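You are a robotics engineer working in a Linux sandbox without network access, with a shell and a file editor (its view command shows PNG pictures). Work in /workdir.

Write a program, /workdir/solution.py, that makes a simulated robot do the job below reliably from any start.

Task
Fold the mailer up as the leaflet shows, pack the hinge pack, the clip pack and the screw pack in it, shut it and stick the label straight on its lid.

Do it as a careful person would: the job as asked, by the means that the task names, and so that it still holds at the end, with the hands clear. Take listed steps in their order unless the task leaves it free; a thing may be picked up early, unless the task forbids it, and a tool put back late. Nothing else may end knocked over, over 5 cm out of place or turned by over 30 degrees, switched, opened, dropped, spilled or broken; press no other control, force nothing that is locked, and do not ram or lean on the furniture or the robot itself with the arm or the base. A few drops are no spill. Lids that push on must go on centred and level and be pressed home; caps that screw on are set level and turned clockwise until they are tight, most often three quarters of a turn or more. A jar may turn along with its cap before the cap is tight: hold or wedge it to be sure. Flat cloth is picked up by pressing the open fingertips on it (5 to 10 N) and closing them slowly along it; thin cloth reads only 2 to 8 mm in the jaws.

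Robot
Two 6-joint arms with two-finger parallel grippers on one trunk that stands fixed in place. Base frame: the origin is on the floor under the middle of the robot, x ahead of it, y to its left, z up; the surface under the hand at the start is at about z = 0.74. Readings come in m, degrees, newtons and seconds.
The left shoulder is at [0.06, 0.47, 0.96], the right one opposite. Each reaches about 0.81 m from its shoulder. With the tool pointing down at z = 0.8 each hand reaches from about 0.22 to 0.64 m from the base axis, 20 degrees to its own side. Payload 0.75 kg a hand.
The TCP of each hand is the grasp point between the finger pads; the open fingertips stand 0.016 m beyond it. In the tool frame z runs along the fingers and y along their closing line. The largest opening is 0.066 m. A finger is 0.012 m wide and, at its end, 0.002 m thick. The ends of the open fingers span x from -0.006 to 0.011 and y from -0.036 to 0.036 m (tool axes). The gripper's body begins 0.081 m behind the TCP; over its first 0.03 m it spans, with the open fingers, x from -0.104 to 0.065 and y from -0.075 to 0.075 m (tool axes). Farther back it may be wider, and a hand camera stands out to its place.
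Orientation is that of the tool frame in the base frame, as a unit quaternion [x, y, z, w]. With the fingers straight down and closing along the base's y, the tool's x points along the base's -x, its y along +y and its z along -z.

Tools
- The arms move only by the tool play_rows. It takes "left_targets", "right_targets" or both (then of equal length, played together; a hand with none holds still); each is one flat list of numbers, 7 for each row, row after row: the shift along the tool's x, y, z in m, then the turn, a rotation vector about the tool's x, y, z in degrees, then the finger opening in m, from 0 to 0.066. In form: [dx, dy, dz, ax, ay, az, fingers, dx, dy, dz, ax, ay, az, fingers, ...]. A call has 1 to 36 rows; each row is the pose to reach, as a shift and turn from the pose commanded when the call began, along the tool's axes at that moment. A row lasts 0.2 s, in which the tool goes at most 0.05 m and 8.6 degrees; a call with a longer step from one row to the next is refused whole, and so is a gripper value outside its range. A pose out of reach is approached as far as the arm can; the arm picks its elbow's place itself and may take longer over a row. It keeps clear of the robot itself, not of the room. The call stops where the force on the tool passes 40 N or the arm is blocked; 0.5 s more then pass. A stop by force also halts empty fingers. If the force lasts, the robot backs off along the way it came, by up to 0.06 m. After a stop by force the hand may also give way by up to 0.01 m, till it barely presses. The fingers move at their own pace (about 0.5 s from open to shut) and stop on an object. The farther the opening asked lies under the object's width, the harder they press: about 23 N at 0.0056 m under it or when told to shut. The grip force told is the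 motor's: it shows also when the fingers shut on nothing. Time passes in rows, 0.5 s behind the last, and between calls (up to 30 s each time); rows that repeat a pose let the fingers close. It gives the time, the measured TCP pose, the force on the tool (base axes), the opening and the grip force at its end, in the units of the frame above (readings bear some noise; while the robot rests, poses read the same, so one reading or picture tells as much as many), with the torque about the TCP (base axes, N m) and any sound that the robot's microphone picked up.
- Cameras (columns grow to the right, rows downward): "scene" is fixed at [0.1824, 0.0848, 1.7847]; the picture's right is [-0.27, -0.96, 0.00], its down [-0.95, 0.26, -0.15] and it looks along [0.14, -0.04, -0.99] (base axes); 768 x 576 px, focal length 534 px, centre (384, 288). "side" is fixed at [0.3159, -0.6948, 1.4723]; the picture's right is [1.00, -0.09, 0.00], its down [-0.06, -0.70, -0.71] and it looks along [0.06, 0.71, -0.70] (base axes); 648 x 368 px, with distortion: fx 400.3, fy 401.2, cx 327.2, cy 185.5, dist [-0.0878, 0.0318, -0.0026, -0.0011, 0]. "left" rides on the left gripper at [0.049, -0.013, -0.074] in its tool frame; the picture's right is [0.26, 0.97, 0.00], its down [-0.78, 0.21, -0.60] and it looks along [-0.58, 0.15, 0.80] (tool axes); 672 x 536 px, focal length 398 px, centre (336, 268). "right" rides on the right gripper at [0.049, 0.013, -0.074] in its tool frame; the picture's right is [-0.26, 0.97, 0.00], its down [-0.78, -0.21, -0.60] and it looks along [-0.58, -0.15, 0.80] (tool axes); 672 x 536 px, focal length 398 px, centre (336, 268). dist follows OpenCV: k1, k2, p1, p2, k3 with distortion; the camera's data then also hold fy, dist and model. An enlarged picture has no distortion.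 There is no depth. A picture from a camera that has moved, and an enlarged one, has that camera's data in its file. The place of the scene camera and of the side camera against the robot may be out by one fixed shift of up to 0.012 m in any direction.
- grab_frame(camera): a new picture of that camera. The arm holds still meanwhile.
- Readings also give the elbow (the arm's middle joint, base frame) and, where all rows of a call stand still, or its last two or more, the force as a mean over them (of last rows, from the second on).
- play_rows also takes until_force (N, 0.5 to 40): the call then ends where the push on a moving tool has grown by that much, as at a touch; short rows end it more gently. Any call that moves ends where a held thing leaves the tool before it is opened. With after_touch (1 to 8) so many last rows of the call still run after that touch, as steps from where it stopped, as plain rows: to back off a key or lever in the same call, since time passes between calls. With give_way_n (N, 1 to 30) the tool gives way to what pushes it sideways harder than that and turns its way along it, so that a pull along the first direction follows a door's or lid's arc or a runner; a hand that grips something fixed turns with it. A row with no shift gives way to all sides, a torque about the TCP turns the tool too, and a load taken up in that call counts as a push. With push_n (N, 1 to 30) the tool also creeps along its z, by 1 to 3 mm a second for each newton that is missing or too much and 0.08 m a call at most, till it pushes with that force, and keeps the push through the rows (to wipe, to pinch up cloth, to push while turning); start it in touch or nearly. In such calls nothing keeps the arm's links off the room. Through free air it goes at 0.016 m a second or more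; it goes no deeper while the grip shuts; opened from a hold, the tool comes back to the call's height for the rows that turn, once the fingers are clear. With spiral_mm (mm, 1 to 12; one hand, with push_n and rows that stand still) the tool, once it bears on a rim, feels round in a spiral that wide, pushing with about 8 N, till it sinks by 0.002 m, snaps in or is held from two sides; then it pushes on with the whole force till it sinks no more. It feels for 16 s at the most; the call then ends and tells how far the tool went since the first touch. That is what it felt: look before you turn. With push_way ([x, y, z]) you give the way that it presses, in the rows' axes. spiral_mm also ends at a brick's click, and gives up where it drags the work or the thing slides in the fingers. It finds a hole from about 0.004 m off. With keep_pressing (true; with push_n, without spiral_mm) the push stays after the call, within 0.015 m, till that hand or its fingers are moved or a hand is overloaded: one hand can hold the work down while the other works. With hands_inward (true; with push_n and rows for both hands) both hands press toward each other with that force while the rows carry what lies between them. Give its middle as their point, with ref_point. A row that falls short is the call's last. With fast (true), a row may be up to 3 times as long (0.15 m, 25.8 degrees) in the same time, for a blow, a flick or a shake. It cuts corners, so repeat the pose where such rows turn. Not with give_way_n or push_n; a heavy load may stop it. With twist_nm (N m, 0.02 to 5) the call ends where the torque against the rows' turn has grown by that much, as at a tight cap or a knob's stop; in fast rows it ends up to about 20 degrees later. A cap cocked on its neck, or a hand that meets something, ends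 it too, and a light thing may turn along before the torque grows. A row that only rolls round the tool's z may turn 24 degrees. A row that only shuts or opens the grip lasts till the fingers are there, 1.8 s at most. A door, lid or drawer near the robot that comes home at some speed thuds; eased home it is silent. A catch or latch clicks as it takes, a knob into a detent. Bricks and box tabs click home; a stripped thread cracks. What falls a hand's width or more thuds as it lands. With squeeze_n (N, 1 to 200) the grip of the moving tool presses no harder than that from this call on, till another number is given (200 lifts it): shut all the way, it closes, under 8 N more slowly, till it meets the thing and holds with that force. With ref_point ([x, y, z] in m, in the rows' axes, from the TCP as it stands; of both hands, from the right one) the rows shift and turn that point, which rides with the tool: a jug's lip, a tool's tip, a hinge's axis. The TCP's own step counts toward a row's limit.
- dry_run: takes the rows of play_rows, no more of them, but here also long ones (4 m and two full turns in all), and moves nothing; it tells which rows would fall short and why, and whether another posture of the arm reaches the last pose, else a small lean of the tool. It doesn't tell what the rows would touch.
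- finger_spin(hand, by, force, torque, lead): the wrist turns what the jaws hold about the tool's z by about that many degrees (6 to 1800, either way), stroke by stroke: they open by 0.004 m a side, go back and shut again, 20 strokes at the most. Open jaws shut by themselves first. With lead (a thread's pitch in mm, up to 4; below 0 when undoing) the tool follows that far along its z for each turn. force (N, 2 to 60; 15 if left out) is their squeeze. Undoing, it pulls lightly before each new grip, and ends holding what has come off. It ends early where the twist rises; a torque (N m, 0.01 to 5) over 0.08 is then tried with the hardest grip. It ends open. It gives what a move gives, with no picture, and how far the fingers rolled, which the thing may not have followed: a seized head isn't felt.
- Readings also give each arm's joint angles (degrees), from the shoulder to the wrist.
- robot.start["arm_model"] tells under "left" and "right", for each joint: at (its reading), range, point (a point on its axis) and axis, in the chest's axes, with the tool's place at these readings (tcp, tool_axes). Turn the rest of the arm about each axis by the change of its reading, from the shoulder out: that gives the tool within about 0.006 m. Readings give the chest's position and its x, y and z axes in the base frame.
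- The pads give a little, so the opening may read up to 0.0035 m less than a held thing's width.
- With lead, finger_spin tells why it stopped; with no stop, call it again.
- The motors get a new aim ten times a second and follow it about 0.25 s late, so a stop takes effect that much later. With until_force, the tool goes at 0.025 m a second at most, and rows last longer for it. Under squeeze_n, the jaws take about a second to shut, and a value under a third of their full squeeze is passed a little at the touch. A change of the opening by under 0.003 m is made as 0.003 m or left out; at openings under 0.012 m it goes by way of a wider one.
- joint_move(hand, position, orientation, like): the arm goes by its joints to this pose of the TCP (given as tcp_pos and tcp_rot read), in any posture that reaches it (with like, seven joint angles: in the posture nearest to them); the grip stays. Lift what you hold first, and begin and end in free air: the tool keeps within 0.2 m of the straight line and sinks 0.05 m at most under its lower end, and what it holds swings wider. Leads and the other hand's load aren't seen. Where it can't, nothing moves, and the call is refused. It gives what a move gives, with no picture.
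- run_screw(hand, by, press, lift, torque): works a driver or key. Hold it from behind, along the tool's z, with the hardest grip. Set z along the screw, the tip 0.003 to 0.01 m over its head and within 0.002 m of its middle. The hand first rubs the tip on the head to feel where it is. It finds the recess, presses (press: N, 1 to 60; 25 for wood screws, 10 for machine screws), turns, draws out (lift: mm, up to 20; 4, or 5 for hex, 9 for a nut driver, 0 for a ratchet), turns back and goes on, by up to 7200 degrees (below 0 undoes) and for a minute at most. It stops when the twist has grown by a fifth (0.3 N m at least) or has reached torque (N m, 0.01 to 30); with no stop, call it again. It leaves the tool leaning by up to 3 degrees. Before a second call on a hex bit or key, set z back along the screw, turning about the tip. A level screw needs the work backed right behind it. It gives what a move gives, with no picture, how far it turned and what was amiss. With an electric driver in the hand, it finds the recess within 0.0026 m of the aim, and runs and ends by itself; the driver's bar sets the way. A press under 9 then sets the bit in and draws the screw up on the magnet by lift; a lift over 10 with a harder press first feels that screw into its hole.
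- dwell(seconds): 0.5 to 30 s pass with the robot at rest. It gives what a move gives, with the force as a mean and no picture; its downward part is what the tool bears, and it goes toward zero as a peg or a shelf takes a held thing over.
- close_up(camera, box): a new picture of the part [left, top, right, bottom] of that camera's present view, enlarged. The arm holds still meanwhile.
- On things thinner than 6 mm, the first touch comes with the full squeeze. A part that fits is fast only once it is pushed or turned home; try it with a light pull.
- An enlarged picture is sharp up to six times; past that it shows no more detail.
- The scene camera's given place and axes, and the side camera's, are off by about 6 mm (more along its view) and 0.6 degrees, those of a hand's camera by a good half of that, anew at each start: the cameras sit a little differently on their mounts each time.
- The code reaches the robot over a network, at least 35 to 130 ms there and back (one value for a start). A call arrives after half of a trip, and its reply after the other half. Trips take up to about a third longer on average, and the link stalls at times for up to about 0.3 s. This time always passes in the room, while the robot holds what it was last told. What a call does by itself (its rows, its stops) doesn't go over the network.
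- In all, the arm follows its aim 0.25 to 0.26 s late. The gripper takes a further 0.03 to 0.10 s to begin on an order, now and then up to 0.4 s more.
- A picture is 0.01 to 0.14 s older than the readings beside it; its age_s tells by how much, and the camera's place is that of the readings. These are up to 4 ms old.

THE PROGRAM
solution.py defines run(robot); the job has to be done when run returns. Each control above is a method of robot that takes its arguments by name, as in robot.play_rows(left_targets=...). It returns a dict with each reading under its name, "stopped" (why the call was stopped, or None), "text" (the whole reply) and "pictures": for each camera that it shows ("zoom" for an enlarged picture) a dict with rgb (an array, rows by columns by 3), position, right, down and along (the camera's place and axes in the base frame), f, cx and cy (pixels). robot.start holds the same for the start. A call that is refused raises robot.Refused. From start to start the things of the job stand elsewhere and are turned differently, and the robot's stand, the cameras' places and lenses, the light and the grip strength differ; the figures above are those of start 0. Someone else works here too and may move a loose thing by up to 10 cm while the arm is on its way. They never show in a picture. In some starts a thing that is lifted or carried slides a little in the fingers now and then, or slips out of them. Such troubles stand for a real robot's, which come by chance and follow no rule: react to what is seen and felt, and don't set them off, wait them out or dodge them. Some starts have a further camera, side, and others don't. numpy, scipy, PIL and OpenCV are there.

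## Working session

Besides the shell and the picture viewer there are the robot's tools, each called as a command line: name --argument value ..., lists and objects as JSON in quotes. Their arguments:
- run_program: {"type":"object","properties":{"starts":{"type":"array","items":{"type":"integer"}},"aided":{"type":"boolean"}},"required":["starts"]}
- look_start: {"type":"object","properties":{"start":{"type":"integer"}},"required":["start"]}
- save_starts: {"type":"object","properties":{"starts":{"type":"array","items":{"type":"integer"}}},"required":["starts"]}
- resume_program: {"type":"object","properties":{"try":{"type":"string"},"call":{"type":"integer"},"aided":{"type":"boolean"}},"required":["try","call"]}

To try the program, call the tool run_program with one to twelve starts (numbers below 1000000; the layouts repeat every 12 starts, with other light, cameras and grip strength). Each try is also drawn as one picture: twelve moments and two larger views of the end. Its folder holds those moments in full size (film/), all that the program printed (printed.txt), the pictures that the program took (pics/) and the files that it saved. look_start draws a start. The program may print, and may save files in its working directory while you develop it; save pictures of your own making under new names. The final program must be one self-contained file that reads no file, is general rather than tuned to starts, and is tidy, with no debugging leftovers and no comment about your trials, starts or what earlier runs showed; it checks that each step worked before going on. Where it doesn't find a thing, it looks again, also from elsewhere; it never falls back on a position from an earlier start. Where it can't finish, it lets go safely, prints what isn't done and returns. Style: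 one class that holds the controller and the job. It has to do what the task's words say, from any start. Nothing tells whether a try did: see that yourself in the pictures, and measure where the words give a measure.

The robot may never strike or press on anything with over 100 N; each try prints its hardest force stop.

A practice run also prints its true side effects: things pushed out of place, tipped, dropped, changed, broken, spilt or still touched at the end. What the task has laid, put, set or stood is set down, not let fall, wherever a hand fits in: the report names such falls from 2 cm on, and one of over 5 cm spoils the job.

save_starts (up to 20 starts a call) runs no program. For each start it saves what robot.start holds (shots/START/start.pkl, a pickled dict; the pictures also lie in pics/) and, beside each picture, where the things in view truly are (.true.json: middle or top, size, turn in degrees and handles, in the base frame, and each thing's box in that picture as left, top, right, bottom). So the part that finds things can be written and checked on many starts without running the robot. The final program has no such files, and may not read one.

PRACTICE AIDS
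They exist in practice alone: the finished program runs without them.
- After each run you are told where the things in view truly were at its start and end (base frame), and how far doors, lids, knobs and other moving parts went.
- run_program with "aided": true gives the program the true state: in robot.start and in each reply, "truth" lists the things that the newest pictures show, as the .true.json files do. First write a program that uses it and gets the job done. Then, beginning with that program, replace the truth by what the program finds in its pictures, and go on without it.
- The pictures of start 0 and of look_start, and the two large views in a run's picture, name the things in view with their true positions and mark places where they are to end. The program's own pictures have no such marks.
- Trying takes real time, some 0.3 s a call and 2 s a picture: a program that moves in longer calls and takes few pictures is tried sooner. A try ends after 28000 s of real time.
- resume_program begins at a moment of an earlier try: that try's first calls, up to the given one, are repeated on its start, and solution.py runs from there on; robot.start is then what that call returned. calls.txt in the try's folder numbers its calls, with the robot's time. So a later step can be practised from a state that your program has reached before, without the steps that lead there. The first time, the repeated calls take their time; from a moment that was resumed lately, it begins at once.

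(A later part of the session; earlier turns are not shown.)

```bash
cd /workdir && cat src/a_head.py src/b_ctl.py
```

```text
"""Fold a roll-end mailer, pack three packs in it, shut it and label it."""
from itertools import product

import cv2
import numpy as np
from scipy.ndimage import map_coordinates
from scipy.optimize import least_squares
from scipy.spatial import cKDTree
from scipy.spatial.transform import Rotation

A = np.array
HANDS = ("left", "right")
SIDE = {"left": -1, "right": 1}     # the end of the mailer (sign of its x) that a hand serves
OTHER = {"left": "right", "right": "left"}

# Lengths are in mm and angles in degrees. The mailer's frame has its origin on the table
# under the middle of the floor, x along the long side and y towards the lid.
TABLE = 740.0
TIP = A([1.5, 0, 16])               # middle of the finger ends, in the tool frame
JOINT_MIN = A([-175, -104, 2, -175, -105, -175.0])
JOINT_MAX = A([175, 70, 178, 175, 126, 175.0])
STIFFNESS = A([43, 265, 227, 10.4, 37, 10.4])   # N m per radian
# How far out an arm may be: its joint zeros, its shoulder, the seat of its fingers and its camera's mount.
ARM_SPREAD = A([1, 0.7, 0.7, 3, 3, 4, 5, 5, 3, 2.5, 2.5, 2.5, 0.4, 0.4, 0.1, 4, 4, 4, 1, 1, 1])
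# A finger: half its width and its thickness at the end, and the slopes of its four faces.
FINGER = (4.92, 2.02, 0.09, 0.425, 0.35, 0.2)
# A hand as boxes, from its fingertips: fingers, rail, the two cameras, body.
HAND_BOXES = [((-8, -12, -30), (8, 12, 0)), ((-30, -36, -95), (20, 36, -40)), ((-35, -76, -125), (20, 76, -97)),
              ((30, -24, -112), (64, 24, -82)), ((-115, -22, -160), (-40, 22, -100)), ((-38, -32, -250), (38, 32, -125))]
HAND = np.vstack([np.stack(np.meshgrid(*(np.linspace(a, b, 2 + (b - a) // 20) for a, b in zip(*box))), -1).reshape(-1, 3)
                  for box in HAND_BOXES])
# Azimuth, pitch, roll and place of the right hand for calibration; the left hand mirrors them.
SURVEY = [(230, 80, 0, 160, 140, 70), (200, 50, 0, -40, 100, 110), (110, 60, -120, 180, -20, 150),
          (160, 80, 30, 160, -60, 80), (160, 40, 150, 220, -20, 150), (220, 40, 150, 140, 20, 150),
          (140, 50, 120, -80, 160, 110), (110, 50, 0, 40, 20, 110)]
UP = A([0, 0, 1.0])
SET = 0.6                           # the share of a fold that a crease keeps when it is held a while
HOME = A([338, -15.0])              # where the middle of the mailer's floor is brought


def turn(axis, angle):
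    c, s = np.cos(np.radians(angle)), np.sin(np.radians(angle))
    return A({"x": [[1, 0, 0], [0, c, -s], [0, s, c]], "y": [[c, 0, s], [0, 1, 0], [-s, 0, c]],
              "z": [[c, -s, 0], [s, c, 0], [0, 0, 1]]}[axis])


def rotation(vector):
    return Rotation.from_rotvec(vector, degrees=True).as_matrix()


def rotvec(matrix):
    return Rotation.from_matrix(matrix).as_rotvec(degrees=True)


def norm(v):
    return np.linalg.norm(v, axis=-1)


def unit(v):
    return v / (norm(v) + 1e-9)


def wrap(angle, period=360):
    return (angle + period / 2) % period - period / 2


def chain(hand, q):
    """Joint axes, joint points, fingertip place and tool axes for six joint angles."""
    m = SIDE[hand]
    shoulder = A([60, -470.0 * m, 960])
    r0 = turn("z", m * q[0])
    r1 = r0 @ turn("y", q[1])
    r2 = r1 @ turn("y", q[2])
    r3 = r2 @ turn("z", m * q[3])
    tool = r3 @ turn("y", q[4]) @ turn("z", m * q[5])
    elbow = shoulder + r1 @ A([60, 0, 300.0])
    wrist = elbow + 300 * r2[:, 2]
    axes = A([[0, 0, m], r0[:, 1], r0[:, 1], m * r2[:, 2], r3[:, 1], m * tool[:, 2]])
    return axes, A([shoulder, shoulder, elbow, wrist, wrist, wrist]), wrist + tool @ (TIP + [0, 0, 200]), tool


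def forward(hand, q):
    return chain(hand, q)[2:]


def inverse(hand, place, tool, near):
    """The joint angles nearest to `near` that put the fingertips there, or None."""
    m = SIDE[hand]
    w = place - tool @ (TIP + [0, 0, 200]) - [60, -470.0 * m, 960]
    upper, out = np.hypot(60, 300), np.hypot(w[0], w[1])
    c = (w @ w - upper ** 2 - 300 ** 2) / (600 * upper)
    if abs(c) > 1:
        return None
    bend, kink = np.arccos(c), np.arctan2(60, 300)
    lean = np.arctan2(out, w[2]) - np.arctan2(300 * np.sin(bend), upper + 300 * np.cos(bend))
    q0, q1, q2 = np.degrees([np.arctan2(w[1], w[0]), lean - kink, bend + kink])
    r = (turn("z", q0) @ turn("y", q1 + q2)).T @ tool
    found = []
    for s in (1, -1):
        q3, q4, q5 = np.degrees([np.arctan2(s * r[1, 2], s * r[0, 2]), s * np.arccos(np.clip(r[2, 2], -1, 1)),
                                 np.arctan2(s * r[2, 1], -s * r[2, 0])])
        q = A([m * q0, q1, q2, m * q3, q4, m * q5])
        if (q >= JOINT_MIN).all() and (q <= JOINT_MAX).all():
            found.append(q)
    return min(found, key=lambda q: abs(q - near).sum(), default=None)


def yielding(hand, q, force):
    """Per joint: how far it yields to gravity and to the tool's push, and its friction band."""
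    axes, points, tip, tool = chain(hand, q)
    shoulder, elbow, wrist = points[1:4]
    masses = [(1, 0.8, shoulder + 0.7 * (elbow - shoulder)), (2, 0.55, elbow + 0.6 * (wrist - elbow)),
              (4, 0.15, wrist + 45 * tool[:, 2]), (5, 0.59, wrist + tool @ A([-27, 0, 111]))]
    load = np.zeros(6)
    for last, mass, centre in masses:
        load[:last + 1] += (axes * np.cross(centre - points, [0, 0, -0.00981 * mass])).sum(1)[:last + 1]
    push = (axes * np.cross(tip - points, force / 1000)).sum(1)
    sag = A([0, 0.175, 0.183, 0.35, 0.22, 0]) * load
    band = A([0.27, 0.155, 0.122, 0.17, 0.17, 0.29]) + A([0, 0.091, 0.112, 0, 0, 0]) * abs(load)
    return sag - np.degrees(push / STIFFNESS), band


def pointing(azimuth, pitch, roll=0):
    """Tool axes that point at that azimuth and so far below level; at roll 0 the jaws close level."""
    return turn("z", azimuth) @ turn("y", 90 + pitch) @ turn("z", roll)


def hands_gap(one, other):
    """How far apart two hands stay in these poses."""
    return cKDTree(one[0] + HAND @ one[1].T).query(other[0] + HAND @ other[1].T)[0].min()


def posed(hand, place, azimuth, pitch, roll=0):
    """A place and tool axes given for the right hand, mirrored if it is the left one."""
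    m = SIDE[hand]
    return A(place, float) * [m, 1, 1], pointing(90 + m * (azimuth - 90), pitch, m * roll)


# The die-cut blank: half its outline, and the slots in its floor.
HALF = [(0, -98), (6, -99.5), (10, -104), (11.5, -109), (95.5, -109), (95.5, -107.3), (119.5, -105.5),
        (145, -91.5), (145, -60.5), (140.5, -56.5), (98, -56.5), (98, -54), (104, -55.3), (153.3, -55.3),
        (153.3, -51.8), (160.5, -51.5), (212.7, -48.5), (212.7, -39), (215.7, -36.5), (215.7, -20),
        (212.7, -17.5), (212.7, 17.5), (215.7, 20), (215.7, 36.5), (212.7, 39), (212.7, 48.5), (160.5, 51.5),
        (153.3, 51.8), (153.3, 55.3), (104, 55.3), (98, 54), (98, 56.5), (140.5, 56.5), (145, 60.5), (145, 91.5),
        (119.5, 105.5), (95.5, 107.3), (95.5, 109), (87.5, 109), (87.5, 111), (99, 114), (108, 120.5),
        (116.5, 130), (126, 143), (132.7, 155), (132.7, 190.5), (87.5, 206), (87.5, 213), (82, 213), (82, 238),
        (80.5, 246), (75.5, 253.5), (68.5, 258.5), (60, 260.5), (0, 260.5)]
OUTLINE = A(HALF + [(-x, y) for x, y in HALF[-2:0:-1]])
SLOTS = [A([(x - 2.2, y - 11), (x - 2.2, y + 11), (x + 2.2, y + 11), (x + 2.2, y - 11)])
         for x in (-91.3, 91.3) for y in (-28, 28)]


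# The panels of the right half: parent, a point of the crease, the way outward from it, and the outline.
SHAPES = {
    "floor": (None, (0, 0), (0, 0), [(98, -54), (98, 54)]),
    "front": ("floor", (0, -54), (0, -1), [(0, -98), (6, -99.5), (11.5, -109), (95.5, -109), (95.5, -54)]),
    "back": ("floor", (0, 54), (0, 1), [(95.5, 54), (95.5, 109)]),
    "lid": ("back", (0, 109), (0, 1), [(87.5, 109), (87.5, 213)]),
    "tuck": ("lid", (0, 213), (0, 1), [(82, 213), (82, 238), (80.5, 246), (75.5, 253.5), (68.5, 258.5), (60, 260.5)]),
    "front ear": ("front", (95.5, 0), (1, 0), [(95.5, -107.3), (119.5, -105.5), (145, -91.5), (145, -60.5),
                                               (140.5, -56.5), (95.5, -56.5)]),
    "back ear": ("back", (95.5, 0), (1, 0), [(95.5, 56.5), (140.5, 56.5), (145, 60.5), (145, 91.5), (119.5, 105.5),
                                             (95.5, 107.3)]),
    "wing": ("lid", (87.5, 0), (1, 0), [(87.5, 111), (99, 114), (108, 120.5), (116.5, 130), (126, 143), (132.7, 155),
                                        (132.7, 190.5), (87.5, 206)]),
    "outer": ("floor", (98, 0), (1, 0), [(98, -55), (153.3, -55.3), (153.3, 55.3), (98, 55)]),
    "top": ("outer", (153.3, 0), (1, 0), [(153.3, -51.8), (160.3, -51.5), (160.3, 51.5), (153.3, 51.8)]),
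    "inner": ("top", (160.3, 0), (1, 0), [(160.3, -51.5), (212.7, -48.5), (212.7, 48.5), (160.3, 51.5)]),
}


def flat_panels():
    """Each panel's parent, hinge point, way outward and outline; side panels go by (name, side)."""
    found = {}
    for name, (parent, point, outward, outline) in SHAPES.items():
        for side in ((-1, 1) if outward[0] else (0,)):
            key, flip = ((name, side), [side, 1]) if side else (name, [1, 1])
            shape = A(outline) * flip if side else np.vstack([outline, A(outline)[::-1] * [-1, 1]])
            found[key] = (parent if parent in found else (parent, side), np.r_[A(point) * flip, 1.5], A(outward) * flip, shape)
    return found


PANELS = flat_panels()
# The cut edges of each panel, as pairs of points in the middle of the card's thickness.
CUTS = {key: A([[(*a, 1.5), (*b, 1.5)] for a, b in zip(shape, np.roll(shape, -1, 0))
                if norm(b - a) > 4 and cv2.pointPolygonTest(OUTLINE.astype(np.float32), tuple((a + b) / 2), True) < 1.5]).reshape(-1, 2, 3)
        for key, (*_, shape) in PANELS.items()}


def panels(folds):
    """Axes, shift and flat outline of each panel for these crease angles."""
    found = {}
    for key, (parent, hinge, outward, shape) in PANELS.items():
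        axes, shift = found.get(parent, (np.eye(3), np.zeros(3)))[:2]
        fold = turn("y", -outward[0] * folds.get(key, 0)) if outward[0] else turn("x", outward[1] * folds.get(key, 0))
        found[key] = (axes @ fold, shift + axes @ (hinge - fold @ hinge), shape)
    return found


def spot(folds, panel, x, y, z=1.5):
    """Where a point of the flat blank comes to lie."""
    axes, shift, _ = panels(folds)[panel]
    return axes @ [x, y, z] + shift


# Strokes of the right hand that fold a panel; the left hand mirrors them. Each row: the crease's angle; the
# point that the finger touches, as on the flat blank; azimuth, pitch and roll of the hand; its opening; its push.
PAGE = [(0, 104, 180, 9.7, 180, 36, 90, 66, 0), (10, 104.5, 179, 16, 173, 24, 72, 66, 0.8),
        (20, 105, 178, 18.5, 171, 16, 60, 66, 1.1), (50, 105, 178, 18.5, 172, 16, 35, 66, 1.1),
        (90, 105, 178, 18.5, 168, 16, 10, 66, 1.1)]
BACK = [(40, 80, 185, 3, 187, 8, 45, 0, 1), (70, 80, 185, 5, 200, 10, 30, 0, 1), (90, 80, 185, 5, 205, 15, 20, 0, 1),
        (130, 80, 185, 6, 203, 35, 0, 0, 1), (170, 80, 185, 7, 198, 55, 0, 0, 1)]


def blank_edges():
    """Points on the blank's plain edges, their outward normals, and which of them belong to slots."""
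    points, normals, slot = [], [], []
    for k, polygon in enumerate([OUTLINE] + SLOTS):
        for a, b in zip(polygon, np.roll(polygon, -1, 0)):
            length, (x, y) = norm(b - a), abs(a + b) / 2
            if length < 8 or x > 214 or (97 < x < 146 and 53 < y < 58):
                continue
            t = (b - a) / length
            for u in np.linspace(2, length - 2, max(2, int(length / 4))):
                points.append([*(a + t * u), 3])
                normals.append([t[1], -t[0], 0])
                slot.append(k > 0)
    return A(points), A(normals), A(slot)


EDGE, EDGE_OUT, EDGE_SLOT = blank_edges()


class View:
    """A picture with its pinhole camera: axes (right, down, along as columns) and place."""

    def __init__(self, picture):
        self.rgb = picture["rgb"]
        self.f, self.centre = picture["f"], A([picture["cx"], picture["cy"]])
        u, _, v = np.linalg.svd(np.c_[picture["right"], picture["down"], picture["along"]])
        self.axes, self.place = u @ v, 1000 * A(picture["position"], float)
        self.soft = cv2.GaussianBlur(self.rgb.astype(np.float32), (0, 0), 0.7)

    def pixel(self, points):
        q = (points - self.place) @ self.axes
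        return self.centre + self.f * q[..., :2] / np.maximum(q[..., 2:], 1.0)

    def point(self, pixels, height):
        """Where the rays through these pixels meet a level plane."""
        ray = np.concatenate([(pixels - self.centre) / self.f, np.ones_like(pixels[..., :1])], -1) @ self.axes.T
        return self.place + ray * (height - self.place[2]) / ray[..., 2:]

    def holds(self, pixels, margin=4):
        return ((pixels > margin) & (pixels < A(self.rgb.shape[1::-1]) - margin)).all(-1)

    def edges(self, image, points, along, outward, reach, hidden=None):
        """Seeks the sharpest fall of `image` across each edge point, within `reach` pixels.

        Gives the pixels found, the edge normals in the picture and the size of the fall."""
        at = self.pixel(points)
        t = self.pixel(points + along) - at
        n = np.c_[t[:, 1], -t[:, 0]] / (norm(t)[:, None] + 1e-9)
        n *= np.sign(((self.pixel(points + outward) - at) * n).sum(1))[:, None]
        steps = np.arange(-reach - 2, reach + 2.01, 0.5)
        where = (at[:, None] + n[:, None] * steps[:, None] - 0.5).transpose(2, 0, 1)[::-1]
        value = map_coordinates(image, where, order=1, mode="nearest")
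        fall, steps = value[:, :-4] - value[:, 4:], steps[2:-2]
        if hidden is not None:
            fall *= map_coordinates(hidden, where, order=0, mode="nearest")[:, 2:-2] == 0
        j = np.argmax(fall[:, 1:-1] * (1 - 0.3 * (steps[1:-1] / (reach + 1)) ** 2), 1) + 1
        before, peak, after = (fall[np.arange(len(j)), j + k] for k in (-1, 0, 1))
        shift = steps[j] + 0.5 * np.clip((before - after) / (2 * (before - 2 * peak + after) - 1e-9), -1, 1)
        return at + n * shift[:, None], n, peak * (self.holds(at) & (abs(shift) < reach))


class Trouble(Exception):
    """A step could not be done."""


class Job:
    # ------------------------------------------------------------------ the arms
    def __init__(self, robot):
        self.robot, self.now = robot, robot.start
        self.table = TABLE
        self.origin, self.yaw = A([350, 0, TABLE]), -90.0       # the mailer's frame
        self.zero = {h: np.zeros(6) for h in HANDS}             # true less read joint angles
        self.mount = {h: np.zeros(6) for h in HANDS}            # true less told place of a hand camera
        self.scene_fix = np.zeros(6)
        self.shift = {h: np.zeros(3) for h in HANDS}            # true less told place of a shoulder
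        self.wrist = {h: np.zeros(6) for h in HANDS}            # true less told seat of the fingers
        self.folds = {}                                         # the angle of each crease
        self.grip = {h: 66.0 for h in HANDS}
        self.sent, self.goal, self.way, self.trim, self.push = {}, {}, {}, {}, {}
        self.adrift = set()                                     # hands whose command is not exactly known
        for h in HANDS:
            self.rest(h)
        self.scene = View(robot.start["pictures"]["scene"])

    def call(self, name, **arguments):
        reply = getattr(self.robot, name)(**arguments)
        if "left_tcp_pos" in reply:
            self.now = reply
        return reply

    def reading(self, h):
        tool = Rotation.from_quat(self.now[h + "_tcp_rot"]).as_matrix()
        return 1000 * A(self.now[h + "_tcp_pos"]) + tool @ TIP, tool

    def joints(self, h):
        """The joint angles as read, refined by the finer reading of the tool's pose."""
        coarse = np.delete(A(self.now[h + "_joint angles"], float), 2)
        fine = inverse(h, *self.reading(h), coarse)
        return fine if fine is not None and abs(fine - coarse).max() < 1 else coarse

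    def opening(self, h):
        return 1000 * self.now[h + "_opening"]

    def rest(self, h):
        """Takes the arm's present pose as its command, as the robot does after a stop."""
        self.sent[h], self.goal[h] = self.reading(h), self.joints(h)
        self.way[h], self.trim[h], self.push[h] = np.zeros(6), np.zeros(6), np.zeros(3)
        self.adrift.add(h)

    def anchor(self, h):
        """Rows are relative; in free air, this gives the hand the command that it is thought to have."""
        place, tool = self.sent[h]
        self.call("joint_move", hand=h, position=((place - tool @ TIP) / 1000).tolist(),
                  orientation=Rotation.from_matrix(tool).as_quat().tolist(), like=np.insert(self.goal[h], 2, 0).tolist())
        self.adrift.discard(h)

    def world(self, place):
        return self.origin + A(place, float) @ turn("z", self.yaw).T

    def local(self, place):
        return (A(place, float) - self.origin) @ turn("z", self.yaw)

    def true_pose(self, h, q):
        place, tool = forward(h, q + self.zero[h])
        return place + self.shift[h] + tool @ self.wrist[h][:3], tool @ rotation(self.wrist[h][3:])

    def pose_at(self, h, q):
        place, tool = self.true_pose(h, q)
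        return self.local(place), turn("z", -self.yaw) @ tool

    def pose(self, h):
        """Where the fingertips truly are, in the mailer's frame."""
        return self.pose_at(h, self.joints(h))

    def aim(self, h):
        return self.pose_at(h, self.goal[h])

    def lag(self, h):
        return self.pose(h)[0] - self.aim(h)[0]

    def solve(self, h, place, tool, near=(40, 30, 90, 0, 60, 0)):
        tool = turn("z", self.yaw) @ tool @ rotation(-self.wrist[h][3:])
        q = inverse(h, self.world(place) - self.shift[h] - tool @ self.wrist[h][:3], tool, A(near) + self.zero[h])
        return None if q is None else q - self.zero[h]

    def easy(self, h, place, tool):
        """Whether a pose lies well within reach, with the wrist bent enough to be steered."""
        q = self.solve(h, place, tool)
        return q is not None and q[2] > 34 and abs(q[4]) > 24

    def path(self, h, stops, step=30, swing=6.5):
        """Rows (joints, opening, push) through stops of (place, tool axes, opening, push); None keeps one."""
        q, rows = self.goal[h], []
        last = [*self.aim(h), self.grip[h], self.push[h]]
        for stop in stops:
            stop = list(stop) + [None] * 4
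            new = [a if b is None else A(b, float) for a, b in zip(last, stop)]
            spin = rotvec(last[1].T @ new[1])
            n = int(np.ceil(max(1, norm(new[0] - last[0]) / step, norm(spin) / swing, norm(new[3] - last[3]) / 4) - 1e-3))
            for u in np.arange(1, n + 1) / n:
                place = last[0] + u * (new[0] - last[0])
                q = self.solve(h, place, last[1] @ rotation(u * spin), q)
                if q is None:
                    raise Trouble(f"the {h} hand cannot reach {np.round(self.world(place))}")
                rows.append((q, float(new[2]), last[3] + u * (new[3] - last[3])))
            last = new
        return rows

    def sweep(self, h, place, tool, grip=None):
        """Rows that take the arm by its joints to a pose, for moves through free air."""
        q0, q1 = self.goal[h], self.solve(h, place, tool)
        if q1 is None:
            raise Trouble(f"the {h} hand cannot reach {np.round(self.world(place))}")
        u = np.linspace(0, 1, 21)
        places, tools = zip(*(forward(h, q0 + k * (q1 - q0)) for k in u))
        pace = max(norm(np.diff(places, axis=0)).max() / 75,
                   max(norm(rotvec(a.T @ b)) for a, b in zip(tools, tools[1:])) / 18)
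        n = int(np.ceil(20 * pace)) + 1
        u = np.r_[0.5, np.arange(1.5, n - 1), n - 1] / (n - 1) if n > 1 else [1]
        return [(q0 + k * (q1 - q0), self.grip[h] if grip is None else grip, np.zeros(3)) for k in u]

    def play(self, plans, ways=None, **options):
        """Plays rows for one hand or both, with each joint's sag and friction made up for."""
        count = max(map(len, plans.values()))
        for first in range(0, count, 36):
            targets = {}
            for h, plan in plans.items():
                origin, axes = self.sent[h]
                origin, targets[h + "_targets"] = origin - axes @ TIP, []
                for k in range(first, min(first + 36, count)):
                    q, self.grip[h], self.push[h] = plan[min(k, len(plan) - 1)]
                    self.way[h] = ways[h] if ways else np.clip(self.way[h] + (q - self.goal[h]) / 0.1, -1, 1)
                    self.goal[h] = q
                    sag, band = yielding(h, q, turn("z", self.yaw) @ self.push[h])
                    place, tool = self.sent[h] = forward(h, q - sag + band * self.way[h] + self.trim[h])
                    shift = (place - tool @ TIP - origin) @ axes / 1000
                    targets[h + "_targets"] += [*map(float, shift), *map(float, rotvec(axes.T @ tool)),
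                                                float(np.clip(self.grip[h] / 1000, 0, 0.066))]
            reply = self.call("play_rows", **targets, **options)
            if reply["stopped"] or "out of reach" in reply["text"] or max(norm(self.lag(h)) for h in plans) > 35:
                for h in HANDS if reply["stopped"] else plans:
                    self.rest(h)
                raise Trouble(reply["stopped"] or "a hand fell short of its way")

    def go(self, h, *stops, step=30, swing=6.5, **options):
        self.play({h: self.path(h, stops, step, swing)}, **options)

    def fly(self, **poses):
        """Takes hands through free air to (place, tool axes[, opening])."""
        for h in poses:
            self.trim[h] = np.zeros(6)
        self.play({h: self.sweep(h, *pose) for h, pose in poses.items()}, fast=True)
        for h in self.adrift & set(poses):
            self.anchor(h)

    def settle(self, *hands, within=0.8, tries=4):
        """Trims the command of hands in free air till they stand where they should."""
        for _ in range(tries):
            plans, ways = {}, {}
            for h in (h for h in hands if norm(self.lag(h)) > within):
                error = self.goal[h] - self.joints(h)
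                error *= abs(error) > [0.04, 0.04, 0.05, 0.1, 0.1, 0.3]
                back = (error != 0) & (error * self.way[h] <= 0)
                self.trim[h] = self.trim[h] + np.clip(np.where(back, 0.5, 1) * error, -1, 1)
                plans[h], ways[h] = [(self.goal[h], self.grip[h], self.push[h])], np.where(back, np.sign(error), self.way[h])
            if not plans:
                break
            self.play(plans, ways)

    def park(self, *hands):
        """Takes hands up and aside, out of the scene camera's way."""
        self.fly(**{h: (self.local([300, -400 * SIDE[h], self.table + 230]),
                        pointing(55 * SIDE[h] - self.yaw, 75)) for h in hands})
```

```bash
cd /workdir && cat src/c_cal.py src/c_see.py
```

```text
    # ------------------------------------------------------------------ cameras and calibration
    def scene_view(self, middle=None, width=None):
        """A picture of the scene camera; with a middle (base frame), enlarged to that width there."""
        if middle is None:
            view = View(self.call("grab_frame", camera="scene")["pictures"]["scene"])
        else:
            size = A(self.scene.rgb.shape[1::-1])
            half = size / 2 * min(1, width * self.scene.f / norm(middle - self.scene.place) / size[0])
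            at = np.clip(self.scene.pixel(middle), half, size - half)
            box = [int(v) for v in (*(at - half), *(at + half))]
            view = View(self.call("close_up", camera="scene", box=box)["pictures"]["zoom"])
        view.told = view.place, view.axes
        view.place, view.axes = view.place + self.scene_fix[:3], rotation(self.scene_fix[3:]) @ view.axes
        return view

    def hand_view(self, h):
        view = View(self.call("grab_frame", camera=h)["pictures"][h])
        place, tool = self.reading(h)
        view.hand, view.joints = h, self.joints(h)
        view.seat = (view.place - place) @ tool, tool.T @ view.axes
        return self.seat(view)

    def seat(self, view, own=False):
        """Puts a hand camera where it truly is, in the base frame or in that of its own fingertips."""
        place, tool = (np.zeros(3), np.eye(3)) if own else self.true_pose(view.hand, view.joints)
        mount = self.mount[view.hand]
        view.place, view.axes = place + tool @ (view.seat[0] + mount[:3]), tool @ rotation(mount[3:]) @ view.seat[1]
        return view

    def plan_view(self, view, height, pitch=3.0):
        """The picture as a map of a level plane; gives it with the base coordinates of its pixels."""
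        grid = np.stack([*np.meshgrid(np.arange(100, 800, pitch), np.arange(-600, 650, pitch), indexing="ij")], -1)
        at = view.pixel(np.dstack([grid, np.full(grid.shape[:2], height)])).astype(np.float32) - 0.5
        return cv2.remap(view.soft, at[..., 0], at[..., 1], cv2.INTER_LINEAR), grid

    @staticmethod
    def cardness(rgb):
        """From 0 to 1: how much a colour looks like brown card."""
        r, g, b = np.moveaxis(rgb, -1, 0)
        warmth, hue = (r - b) / (r + b + 10), (g - b) / (np.maximum(r - b, 0) + 3)
        return np.clip((warmth - 0.07) / 0.08, 0, 1) * (warmth < 0.62) * (hue > 0.25) * (hue < 1.0)

    def seek_blank(self):
        """Finds the flat blank anywhere on the table; gives its frame as (x, y, yaw)."""
        colours, grid = self.plan_view(self.scene_view(), self.table + 3, 4.0)
        card = cv2.copyMakeBorder(self.cardness(colours).astype(np.float32) - 0.5, *[72] * 4, cv2.BORDER_CONSTANT, value=-0.5)
        best = (-1,)
        for yaw in range(0, 360, 3):
            shape = np.zeros((145, 145), np.uint8)
            corners = (OUTLINE @ turn("z", yaw)[:2, :2].T / 4 + 72)[:, ::-1]
            cv2.fillPoly(shape, [np.round(corners * 16).astype(np.int32)], 1, shift=4)
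            pattern = 2.0 * shape - cv2.dilate(shape, np.ones((9, 9), np.uint8))
            _, score, _, (j, i) = cv2.minMaxLoc(cv2.matchTemplate(card, pattern.astype(np.float32), cv2.TM_CCORR))
            best = max(best, (2 * score / abs(pattern).sum(), *grid[i, j], yaw))
        if best[0] < 0.55:
            raise Trouble("the blank is not to be seen")
        return A(best[1:])

    def blank_marks(self, view, frame, table, reach, hidden=None):
        """Edge points of the flat blank as a picture shows them: which, at what pixel, normal and weight."""
        axes = turn("z", frame[2])
        points, outward = EDGE @ axes.T + [frame[0], frame[1], table], EDGE_OUT @ axes.T
        brown = view.soft[..., 0] - view.soft[..., 2]
        at, normal, fall = view.edges(brown, points, np.cross([0, 0, 1], outward), outward, reach, hidden)
        good = (fall > 0.25 * np.percentile(brown, 85)) & ((points - view.place) @ view.axes[:, 2] > 20)
        good &= ~EDGE_SLOT | (reach <= 8)
        facing = ((view.place - points) * outward).sum(1) / norm(view.place - points) > 0.15
        return good, at[good], normal[good], np.where(facing, 0.3, 1.0)[good]

    @staticmethod
    def blank_misfit(view, frame, table, marks):
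        good, at, normal, weight = marks
        points = EDGE[good] @ turn("z", frame[2]).T + [frame[0], frame[1], table]
        return weight * ((view.pixel(points) - at) * normal).sum(1)

    def find_blank(self):
        """Sets the mailer's frame from the scene camera's view of the flat blank; gives that view."""
        frame = self.seek_blank()
        view = self.scene_view(A([*frame[:2], self.table]) + turn("z", frame[2]) @ [0, 50, 0], 660)
        for reach in (16, 8, 4, 3):
            marks = self.blank_marks(view, frame, self.table, reach)
            frame = least_squares(lambda x: self.blank_misfit(view, x, self.table, marks), frame,
                                  loss="cauchy", f_scale=reach / 6).x
        self.origin, self.yaw = A([*frame[:2], self.table]), wrap(frame[2])
        return view

    @staticmethod
    def finger_points(opening, back):
        """Corners of both fingers so far behind their ends: [finger, inner or outer, -x or +x side]."""
        half, thick, slope_in, slope_out, slope_low, slope_high = FINGER
        back = A(back, float)[:, None, None, None]
        x = A([-half, half]) + back * A([-slope_low, slope_high])
        y = A([-1, 1])[:, None, None] * (opening / 2 + A([[0], [thick]]) + back * A([[slope_in], [slope_out]]))
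        return np.stack(np.broadcast_arrays(x, y, -back), -1)

    def finger_edges(self, opening):
        """Points, directions and outward ways of the fingers' outline as their own camera sees it."""
        c = self.finger_points(opening, np.r_[0, np.linspace(3, 28, 12)])
        points, along, outward = [], [], []
        for k in (0, 1):
            for line, out in ((c[1:, k, 1, 1], c[1:, k, 1, 1] - c[1:, k, 0, 0]),
                              (c[1:, k, 0, 0], c[1:, k, 0, 0] - c[1:, k, 1, 1]),
                              (np.linspace(*c[0, k, 0], 12)[2:-2], A([[0, 1 - 2 * k, 1.0]] * 8))):
                points += [line]
                along += [np.gradient(line, axis=0)]
                outward += [0.1 * out]
        return map(np.vstack, (points, along, outward))

    def finger_mask(self, view, margin):
        """The part of a hand camera's picture that its open fingers hide."""
        mask = np.zeros(view.rgb.shape[:2], np.uint8)
        self.seat(view, own=True)
        corners = self.finger_points(66, [0, 55])
        for k in (0, 1):
            hull = cv2.convexHull(view.pixel(corners[:, k].reshape(-1, 3)).clip(-9999, 9999).astype(np.int32))
            cv2.fillConvexPoly(mask, hull, 1)
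        self.seat(view)
        return cv2.dilate(mask, np.ones((2 * margin + 1,) * 2, np.uint8))

    def finger_marks(self, views, reach):
        view = self.seat(views[0], own=True)
        dark = -np.mean([v.soft[..., 0] for v in views], 0)
        at, normal, fall = view.edges(dark, *self.finger_edges(66), reach)
        return at, normal * (fall > 8)[:, None]

    def finger_misfit(self, view, marks):
        points = next(self.finger_edges(66))
        return ((self.seat(view, own=True).pixel(points) - marks[0]) * marks[1]).sum(1)

    def survey(self):
        """Pictures of the blank by both hand cameras."""
        views = []
        for h in HANDS:
            for pose in SURVEY:
                place, tool = posed(h, pose[3:], *pose[:3])
                self.fly(**{h: (self.local([*HOME, TABLE] + turn("z", -90) @ place), turn("z", -90 - self.yaw) @ tool, 66)})
                self.call("dwell", seconds=0.5)
                views.append(self.hand_view(h))
            self.park(h)
        return views

    def fit_mount(self, views):
        """Fits a hand camera's place to the outline of its fingers; gives their edge marks."""
        h = views[0].hand

        def misfit(mount):
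            self.mount[h] = mount
            return np.r_[self.finger_misfit(views[0], marks), mount / ARM_SPREAD[15:]]

        for reach in (30, 15, 6, 3):
            marks = self.finger_marks(views, reach)
            self.mount[h] = least_squares(misfit, self.mount[h], loss="cauchy", f_scale=max(1, reach / 6)).x
        return self.finger_marks(views, 3)

    def calibrate(self, views):
        """Fits the errors of the arms, the camera mounts and the blank's frame to the hand cameras' pictures."""
        own = {h: [v for v in views if v.hand == h] for h in HANDS}
        fingers = {h: self.fit_mount(own[h]) for h in HANDS}
        hidden = {h: self.finger_mask(own[h][0], 7) for h in HANDS}
        spread = np.r_[12, 12, 1, 1.5, ARM_SPREAD, ARM_SPREAD]
        prior = np.r_[self.origin[:2], self.yaw, TABLE, np.zeros(42)]
        x = np.concatenate([prior[:4]] + [part[h] for h in HANDS for part in (self.zero, self.shift, self.wrist, self.mount)])

        def adopt(x):
            for h, errors in zip(HANDS, x[4:].reshape(2, -1)):
                self.zero[h], self.shift[h], self.wrist[h], self.mount[h] = np.split(errors, [6, 9, 15])

        def misfits(x):
            adopt(x)
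            return ([3 * self.finger_misfit(own[h][0], fingers[h]) for h in HANDS]
                    + [self.blank_misfit(self.seat(v), x[:3], x[3], m) for v, m in zip(views, marks)])

        for reach in (60, 40, 24, 14, 8, 5, 4):
            adopt(x)
            marks = [self.blank_marks(self.seat(v), x[:3], x[3], reach, hidden[v.hand]) for v in views]
            scale, leeway = max(reach / 5, 1), spread * (1 if reach < 20 else np.r_[[1] * 4, [*[1] * 6, *[0.2] * 9, *[1] * 6] * 2])
            for _ in range(4):
                error = np.concatenate(misfits(x))
                slope = A([(np.concatenate(misfits(x + 0.01 * e)) - error) / 0.01 for e in np.eye(len(x))]).T
                weight = 1 / (1 + (error / scale) ** 2) / (4 * scale) ** 2
                x = x - np.linalg.solve(slope.T * weight @ slope + np.diag(leeway ** -2.0),
                                        slope.T @ (weight * error) + (x - prior) / leeway ** 2)
        self.fit_error = [abs(e) for e in misfits(x)[2:]]
        self.table, self.origin, self.yaw = x[3], x[[0, 1, 3]], wrap(x[2])
        return all(sum((e < 2).sum() for e, v in zip(self.fit_error, views) if v.hand == h) > 400 for h in HANDS)

    def fix_scene(self, view):
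        """Shifts and turns the scene camera so that it sees the blank where the hands do."""
        frame, (place, axes), x = [*self.origin[:2], self.yaw], view.told, self.scene_fix

        def misfit(x):
            view.place, view.axes = place + x[:3], rotation(x[3:]) @ axes
            return np.r_[self.blank_misfit(view, frame, self.table, marks), 4 * x / [8, 8, 9, 0.5, 0.5, 0.5]]

        for reach in (45, 20, 8, 4, 3):
            marks = self.blank_marks(view, frame, self.table, reach)
            x = least_squares(misfit, x, loss="soft_l1", f_scale=max(1, reach / 6)).x
            misfit(x)
        self.scene_fix = x

    # ------------------------------------------------------------------ seeing the folded mailer
    def sketch(self, view, state):
        """The mailer as a view from above would show it: 1 on its faces and 2 on cut edges that face up."""
        image, frame = np.zeros(view.rgb.shape[:2], np.uint8), turn("z", state["yaw"])
        origin, parts = A([state["x"], state["y"], self.table]), []
        width = 3 * view.f / norm(origin - view.place)
        for key, (axes, shift, shape) in panels(state).items():
            axes, shift = frame @ axes, origin + frame @ shift
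            face = shape @ axes[:, :2].T + shift
            cuts = CUTS[key] @ axes.T + shift
            along = cuts[:, 1] - cuts[:, 0]
            upward = np.cross(along, axes[:, 2]) / norm(along)[:, None]
            upward *= np.sign(((cuts[:, 0] - face.mean(0)) * upward).sum(1))[:, None]
            parts.append((face[:, 2].max(), [face, face + 3 * axes[:, 2]], cuts[upward[:, 2] > 0.6]))
        for _, faces, cuts in sorted(parts, key=lambda part: part[0]):
            corners = np.round(16 * view.pixel(A(faces)) - 8).astype(np.int32)
            for face in corners:
                cv2.fillPoly(image, [face], 1, shift=4)
            cv2.polylines(image, np.round(16 * view.pixel(cuts) - 8).astype(np.int32), False, 2, max(1, int(width - 1)), shift=4)
        return image

    def evidence(self, view):
        """Per pixel, what speaks for a face of the card and what for a cut edge."""
        card = self.cardness(view.soft) - 0.5
        red = cv2.GaussianBlur(view.soft[..., 0], (0, 0), 0.7)
        size = 2 * int(4 * view.f / norm(self.origin - view.place)) + 1
        lit = cv2.morphologyEx(red, cv2.MORPH_CLOSE, cv2.getStructuringElement(cv2.MORPH_ELLIPSE, (size, size)))
        dark = np.minimum(1 - red / (lit + 1), 0.4)
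        return card, np.maximum(card, 0) + 8 * (dark - 0.05)

    def fit(self, view, doubtful=()):
        """Fits the mailer's frame and creases to a view; the doubtful creases may be at any angle."""
        face, cut = self.evidence(view)
        area = (norm(self.origin - view.place) / view.f) ** 2
        expected = {**dict.fromkeys(list(PANELS)[1:], 0.0), **self.folds}
        state = {**expected, "x": self.origin[0], "y": self.origin[1], "yaw": self.yaw}

        def score(state):
            image = self.sketch(view, state)
            strain = sum((0.1 if key in doubtful else 2.5) * abs(state[key] - angle) for key, angle in expected.items())
            return area * (face[image == 1].sum() + cut[image == 2].sum()) - strain

        best = score(state)
        for step in (8, 4, 4, 2, 2, 1, 1, 0.5):
            for key in ["x", "y", "yaw", *expected]:
                size = step / 2 if key == "yaw" else step if key in ("x", "y", "back", "lid") else 2 * step
                if key in doubtful and step >= 4:
                    values = np.arange(0, 125, 4.0)
                else:
                    values = state[key] + A([-size, size])
                for value in values:
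                    if key not in expected or value >= -3:
                        trial = {**state, key: value}
                        best, state = max((best, state), (score(trial), trial), key=lambda pair: pair[0])
        image = self.sketch(view, state)
        self.origin, self.yaw = A([state.pop("x"), state.pop("y"), self.table]), state.pop("yaw")
        self.folds = state
        return face[image == 1].mean() + 0.5

    def look(self, *doubtful):
        """Takes the hands away and measures the mailer anew."""
        self.park(*HANDS)
        view = self.scene_view(self.world([0, 40, 30]), 600)
        self.fit(view, doubtful)
        return view
```

```bash
cd /workdir && cat src/d_place.py src/e_fold.py src/dev.py dev/e16.py b.sh lr.sh
```

```text
    # ------------------------------------------------------------------ placing the blank
    def press(self, force=14, **poses):
        """Comes down on (place, tool axes[, opening]) and keeps pressing there."""
        self.fly(**{h: (p[0] + [0, 0, 30], p[1], p[2] if len(p) > 2 else 0) for h, p in poses.items()})
        self.play({h: self.path(h, [(p[0] + [0, 0, 8],)], 13) for h, p in poses.items()})
        self.settle(*poses)
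        self.play({h: self.path(h, [(p[0],), (None, None, None, [0, 0, -force])]) for h, p in poses.items()})
        for _ in range(5):
            sunk = {h: self.lag(h)[2] for h in poses if self.lag(h)[2] < -2.5}
            if not sunk:
                return
            self.play({h: self.path(h, [(self.aim(h)[0] + [0, 0, depth],)]) for h, depth in sunk.items()})
        raise Trouble("a hand finds nothing to press on")

    def release(self, *hands, up=30):
        """Takes the push off and lifts the hands."""
        self.play({h: self.path(h, [(None, None, None, [0, 0, 0]), (self.aim(h)[0] + [0, 0, up],)], 15) for h in hands})

    def fingertip_for(self, h, track):
        """The steepest tool axes with which a hand can follow these places over the table, or None."""
        if self.world(track)[:, 0].min() < 270:
            return None
        tools = (pointing(55 * SIDE[h] - self.yaw, pitch, 30 * SIDE[h]) for pitch in (85, 72, 60))
        return next((tool for tool in tools if all(self.easy(h, place, tool) for place in track)), None)

    def plan_drag(self):
        """Tracks and tool axes for two fingertips that drag the flat blank a stretch towards its home."""
        middle, rest = A([0, 62, 0.0]), wrap(-90 - self.yaw)
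        spots = A([(x, y, 3) for x in range(-200, 201, 20) for y in range(-90, 241, 20)
                   if cv2.pointPolygonTest(OUTLINE.astype(np.float32), (x, y), True) > 16])
        for most, farthest in ((65, 150), (45, 150), (30, 100), (15, 80), (0, 50)):
            angle = np.clip(rest, -most, most)
            goal = [*HOME, 0] + turn("z", -90) @ middle - [55 * min(1, abs(rest - angle) / 20), 0, -self.table]
            shift = self.local(goal) - middle
            shift *= min(1, farthest / (norm(shift) + 1e-6))
            tracks = np.stack([middle + u * shift + (spots - middle) @ turn("z", u * angle).T for u in np.linspace(0, 1, 5)], 1)
            options = [[(track, tool) for track in tracks for tool in [self.fingertip_for(h, track)] if tool is not None]
                       for h in HANDS]
            pairs = sorted(product(*options), key=lambda pair: (
                abs(norm(pair[0][0][0] - pair[1][0][0]) - 240) + 0.5 * norm(pair[0][0][0] + pair[1][0][0] - 2 * middle)
                + 400 * (pair[0][1][2, 2] + pair[1][1][2, 2])))
            for (left, left_tool), (right, right_tool) in pairs:
                if (self.world(left) - self.world(right))[:, 1].min() > 110 and all(
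                        hands_gap((a, left_tool), (b, right_tool)) > 35 for a, b in zip(left, right)):
                    return {"left": (left, left_tool), "right": (right, right_tool)}
        raise Trouble("the blank is out of reach")

    def drag(self, tracks, force=12):
        """Presses fingertips on the card and slides it along their tracks."""
        self.press(force, **{h: (track[0], tool) for h, (track, tool) in tracks.items()})
        count = int(max(norm(np.diff(track, axis=0)).max() for track, _ in tracks.values()) / 10) + 1
        plans = {}
        for h, (track, _) in tracks.items():
            track = track - track[0] + self.aim(h)[0]
            places = np.vstack([np.linspace(a, b, count + 1)[1:] for a, b in zip(track, track[1:])])
            ways = np.repeat(np.diff(track, axis=0), count, 0)
            pushes = 0.3 * force * ways / (norm(ways)[:, None] + 2) - [0, 0, force]
            plans[h] = self.path(h, [(place, None, None, push) for place, push in zip(places, pushes)])
        self.play(plans)
        self.release(*tracks)

    def at_home(self):
        return norm(self.origin[:2] - HOME) < 9 and abs(wrap(self.yaw + 90)) < 3

    def get_ready(self):
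        """Calibrates hands and cameras on the flat blank and brings it before the robot, lid away."""
        self.park(*HANDS)
        self.find_blank()
        for _ in range(5):
            before, at_home = self.world(OUTLINE @ np.eye(2, 3)), self.at_home()
            views = self.survey()
            view = self.find_blank()
            if norm(self.world(OUTLINE @ np.eye(2, 3)) - before).max() > 3:
                continue
            good = self.calibrate(views)
            self.fix_scene(view)
            if good and at_home:
                return
            for _ in range(10):
                if self.at_home():
                    break
                self.drag(self.plan_drag())
                self.park(*HANDS)
                self.find_blank()
        raise Trouble("the blank could not be placed and measured")
    # ------------------------------------------------------------------ ways of folding
    def give(self, h, way):
        """How many mm the fingertips yield to each newton along that way."""
        axes, points, tip, _ = chain(h, self.goal[h])
        levers = np.cross(axes, tip - points) @ turn("z", self.yaw) @ way
        return (levers ** 2 / STIFFNESS).sum() / 1000

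    def swing(self, h, stops, within=1.5, most=5):
        """Follows stops along a flap's arc, then pushes on along it till the fingertips are at the last one."""
        self.go(h, *stops, step=10)
        way, push, more = unit(stops[-1][0] - stops[-2][0]), self.push[h], 0
        for _ in range(5):
            short = -self.lag(h) @ way
            if abs(short) < within or more >= most:
                break
            more = min(most, more + 0.8 * short / self.give(h, way))
            print('  more', round(short, 1), round(more, 1))
            self.go(h, (None, None, None, push + more * way), (None,))

    def stroke(self, h, panel, keys, angle, push=1):
        """The stop of a stroke at that angle of the panel's crease."""
        keys = A(keys, float)
        x, y, z, azimuth, pitch, roll, opening, force = (np.interp(angle, keys[:, 0], column) for column in keys.T[1:])
        point, tool = posed(h, (x, y, z), azimuth, pitch, roll)
        axes, shift, _ = panels({**self.folds, panel: angle})[panel]
        across = tool[:, 1] * np.sign(tool[:, 1] @ axes[:, 2])
        return axes @ point + shift + opening / 2 * across, tool, opening, push * force * axes[:, 2]

    def fold(self, h, panel, keys, start, end, step=5):
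        """Takes a panel from its rest to that angle, holds it while the crease sets and lets it spring back."""
        self.swing(h, [self.stroke(h, panel, keys, a, np.clip((a - start) / 30, 0, 1))
                       for a in np.linspace(start, end, 2 + int((end - start) / step))])
        self.call("dwell", seconds=7)
        self.show('held', h); self.ang()
        rest = SET * end
        self.go(h, *[self.stroke(h, panel, keys, a, max(0, a - rest) / (end - rest))
                     for a in np.arange(end, rest - 15, -8)], step=15)
        self.folds[panel] = rest

    def crank(self, h, edge, tool, radius, angle, force):
        """Lifts a flat flap by its edge: the lower pad is pushed against it and takes it along on its arc."""
        across = tool[:, 1] * np.sign(tool[2, 1])
        edge, inward = edge + 33 * across, unit(across * [1, 1, 0])
        self.fly(**{h: (edge - 9 * inward + 30 * UP, tool, 66)})
        self.go(h, (edge - 9 * inward + 6 * UP,), step=13)
        self.settle(h)
        self.go(h, (edge - 8 * inward,), (None, None, None, -4 * UP), step=3)
        foot = edge + self.lag(h)[2] * UP
        self.go(h, *[(foot - 8 * (1 - u) * inward, None, None, 3 * u * inward - 1.5 * UP) for u in (0.25, 0.5, 0.75, 1)])
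        self.go(h, (None, None, None, 3 * inward - 5 * UP), (None,))
        self.go(h, (None, None, None, force * inward - 4 * UP), (None, None, None, force * inward))
        met, top = self.lag(h) @ inward, np.radians(angle)
        if met > 9:
            raise Trouble("the finger missed a flap's edge")
        self.swing(h, [(foot + (max(met, 0) + radius * (1 - np.cos(a))) * inward + radius * np.sin(a) * UP, None, None,
                        force * (np.cos(a) * inward - np.sin(a) * UP) + min(4 * a, 1.2) * (np.cos(a) * UP + np.sin(a) * inward))
                       for a in np.r_[1.5 / radius, np.linspace(3 / radius, top, int(radius * top / 2.5))]])
        print('crank', force, (foot - edge)[2].round(1), round(met, 1), self.lag(h))
        if self.lag(h) @ inward > 10:
            raise Trouble("a flap slipped off the finger")
        self.go(h, (None, None, None, 0 * UP), (self.aim(h)[0] - 18 * inward,))

    def back_off(self, h, length=60):
        """Draws a hand back along its fingers."""
        place, tool = self.aim(h)
        self.go(h, (None, None, None, 0 * UP), (place - length * tool[:, 2],))

    # ------------------------------------------------------------------ the walls
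    def lift_back(self, attempt):
        """Gets a finger under the left wing and turns lid and back wall up like a page."""
        self.press(22, right=(A([70, 180, 3.0]), pointing(170, 60)))
        self.crank("left", *posed("left", (132.7, 180, 0), 180, 82, 90), 45, 33, 4.5 + attempt)
        self.release("right")
        self.press(22, right=(A([25, -22, 6.0]), pointing(90, 55), 66))
        place, tool = self.stroke("left", "back", PAGE, 0)[:2]
        self.go("left", (place + [-30, 0, -2], tool), step=15)
        self.settle("left")
        self.go("left", (place + [-26, 0, -8.5],), (place + [-3, 0, -8.5], None, None, [0.6, 0, 0]), step=4)
        self.fold("left", "back", PAGE, 0, 88)
        self.back_off("left")
        self.release("right")

    def crease_back(self, angle):
        """Pushes the raised lid over from behind, so that the back wall is left standing."""
        self.press(22, right=(A([202, -10, 6.0]), pointing(180, 84, 180), 66))
        start = self.folds["back"] - 7
        place, tool = self.stroke("left", "back", BACK, start)[:2]
        self.fly(left=(place - 70 * tool[:, 2], tool, 0))
        self.go("left", (place,), step=20)
        self.fold("left", "back", BACK, start, angle)
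        self.back_off("left", 70)
        self.release("right")

import pickle, os, time, traceback
np.set_printoptions(precision=2, suppress=True, linewidth=200)
def print(*a):
    with open('log.txt', 'a') as f: f.write(' '.join(map(str, a)) + '\n')
def _enc(o):
    if isinstance(o,View): return {'__view__':{k:v for k,v in vars(o).items() if k!='soft'}}
    if isinstance(o,dict): return {k:_enc(v) for k,v in o.items()}
    if isinstance(o,(list,tuple)): return type(o)(_enc(v) for v in o)
    return o
def _dec(o):
    if isinstance(o,dict):
        if '__view__' in o:
            v=View.__new__(View); v.__dict__.update(o['__view__']); v.soft=cv2.GaussianBlur(v.rgb.astype(np.float32),(0,0),0.7); return v
        return {k:_dec(v) for k,v in o.items()}
    if isinstance(o,(list,tuple)): return type(o)(_dec(v) for v in o)
    return o
def dump(o,p): pickle.dump(_enc(o),open(p,'wb'))
def undump(p): return _dec(pickle.load(open(p,'rb')))
AB={'left':'L','right':'R','front':'f','back':'b','outer':'o','inner':'i','wall':'w','top':'t','ear':'e'}
class Dev(Job):
    def __init__(s, robot, load=None):
        s.T={}; s.n=0; s.k=0; s.t0=time.time()
        if load:
            s.folds={}; s.__dict__.update(undump(load)); s.robot=robot; s.k=0; s.t0=time.time()
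        else:
            super().__init__(robot); s.cams=dict(robot.start['pictures'])
            for t in robot.start.get('truth') or []: s.T[t['name']]=dict(t,t=0)
    def call(s,name,**a):
        r=super().call(name,**a); s.n+=1
        for t in r.get('truth') or []: s.T[t['name']]=dict(t,t=s.now['t'])
        if r.get('stopped'): print('STOP',s.n,r['stopped'])
        for l in r.get('text','').split('\n'):
            if name not in ('grab_frame','close_up') and l.strip() and not l.startswith(('t:','left_','right_','left joints','right joints','chest','truth','stops so far','stopped in')): print('TEXT',s.n,s.now['t'],l[:200])
        return r
    def play(s,plans,*a,**k):
        for h,p in plans.items():
            Q=A([r[0] for r in p])
            if abs(Q[:,4]).min()<18 and not k.get('fast'): print('near singular',s.n,h,Q[abs(Q[:,4]).argmin()].round())
        super().play(plans,*a,**k)
    def check(s,name):
        d={k:v for k,v in s.__dict__.items() if k!='robot'}; dump(d,f'ck_{name}.pkl'); print(f'== checkpoint {name} call {s.n} t={s.now["t"]}')
    def show(s,tag,*hs):
        for h in hs:
            p,R=s.pose(h); a,Ra=s.aim(h)
            print(f"{tag} t={s.now['t']} {h[0]} p={np.round(p,1)} err={np.round(p-a,1)} rot={np.round(rotvec(R@Ra.T),1)} op={s.opening(h):.1f}")
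    def snap(s,name,cams=('scene',),at=(0,30,30),size=420):
        s.k+=1
        for c in cams:
            if c in HANDS: p=s.call('grab_frame',camera=c)['pictures'][c]
            else:
                C=View(s.cams[c]); P=s.world(at); u,v=C.pixel(P); hh,ww=C.rgb.shape[:2]
                w=min(size*C.f/norm(P-C.place)/2,ww/2,hh/2*4/3); h=w*.75; u=np.clip(u,w,ww-w); v=np.clip(v,h,hh-h)
                p=s.call('close_up',camera=c,box=[int(u-w),int(v-h),int(u+w),int(v+h)])['pictures']['zoom']
            cv2.imwrite(f's{s.k:02d}_{name}_{c}.png',p['rgb'][:,:,::-1])
        s.state(name)
    def state(s,tag=''):
        o=[]
        for n,t in sorted(s.T.items()):
            if 'now' in t and t['t']>=s.now['t']-.01 and abs(t['now'])>.5: o.append(''.join(AB.get(w,w) for w in n.split()[1:])+f"={t['now']:.0f}")
        m=s.T.get('mailer')
        if m: print('  ##',tag,'box',np.round(s.local(A(m['centre'])*1000)),round(wrap(m['yaw']-s.yaw)),'tilt',m['tilt'],'' if m['t']>=s.now['t']-.01 else '(old)',' '.join(o))
def run(robot):
    try: main(robot)
    except Exception: print(traceback.format_exc())
def lower(place,tool,g):
    y=tool[:,1]*np.sign(tool[2,1]); return A(place,float)+y*(g/2+2)
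def _ang(s,tag=''):
    s.call('grab_frame',camera='scene'); s.state(tag)
Dev.ang=_ang
def _angle(s,name):
    s.call('grab_frame',camera='scene'); t=s.T.get('mailer '+name)
    return round(t['now'],1) if t and t['t']>=s.now['t']-.01 else None
Dev.angle=_angle
NAMES={'front':'front wall','back':'back wall','lid':'lid','tuck':'tuck flap'}
for m_,n_ in ((-1,'left'),(1,'right')):
    for k_,t_ in (('front ear','front ear'),('back ear','back ear'),('wing','lid wing'),('outer','outer wall'),('top','wall top'),('inner','inner wall')): NAMES[k_,m_]=n_+' '+t_
def _true(s): return {k:s.T['mailer '+n]['now'] for k,n in NAMES.items() if 'mailer '+n in s.T and s.T['mailer '+n]['t']>=s.now['t']-.01}
Dev.true=_true
def _keep(s,name,view):
    s.k+=1; cv2.imwrite(f's{s.k:02d}_{name}.png',view.rgb[:,:,::-1])
    dump(dict(view=view,T=s.T,true=s.true(),origin=s.origin,yaw=s.yaw,folds=dict(s.folds),table=s.table),f'g{s.k:02d}_{name}.pkl')
Dev.keep=_keep
def load(robot,name='cal',run='024'):
    import glob
    F=[(abs(undump(f)['now']['t']-robot.start['t']),f) for f in glob.glob(f'/workdir/runs/{run}_start*/ck_{name}.pkl')]
    print('load',min(F)); return Dev(robot,load=min(F)[1])
def look(j,name):
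    j.park(*HANDS); v=j.scene_view(j.world([0,20,30]),560); j.call("grab_frame",camera="scene"); j.keep(name,v); j.state(name); j.folds.update(j.true())
def main(robot):
    j=load(robot); look(j,'flat')
    j.lift_back(0); look(j,'lifted')
    j.crease_back(135); look(j,'creased')
    j.crease_back(135*85/j.folds['back']); look(j,'creased')
    j.check('back')
#!/bin/bash
cd /workdir; cat src/[a-y]_*.py src/dev.py $1 > solution.py; python3 -m py_compile solution.py; date +%T
#!/bin/bash
# last run: print, and montage of snaps.  usage: lr.sh cols width [glob]
cd /workdir; D=$(ls -d runs/* | sort -V | tail -1); date +%T; echo $D
cat $D/log.txt 2>/dev/null | tail -${N:-70}
if [ -n "$1" ]; then python3 dev/mont.py tmp/a.png $1 $2 $(cd $D; ls ${3:-s[0-9]*.png} | sed "s#^#$D/#"); fi
```

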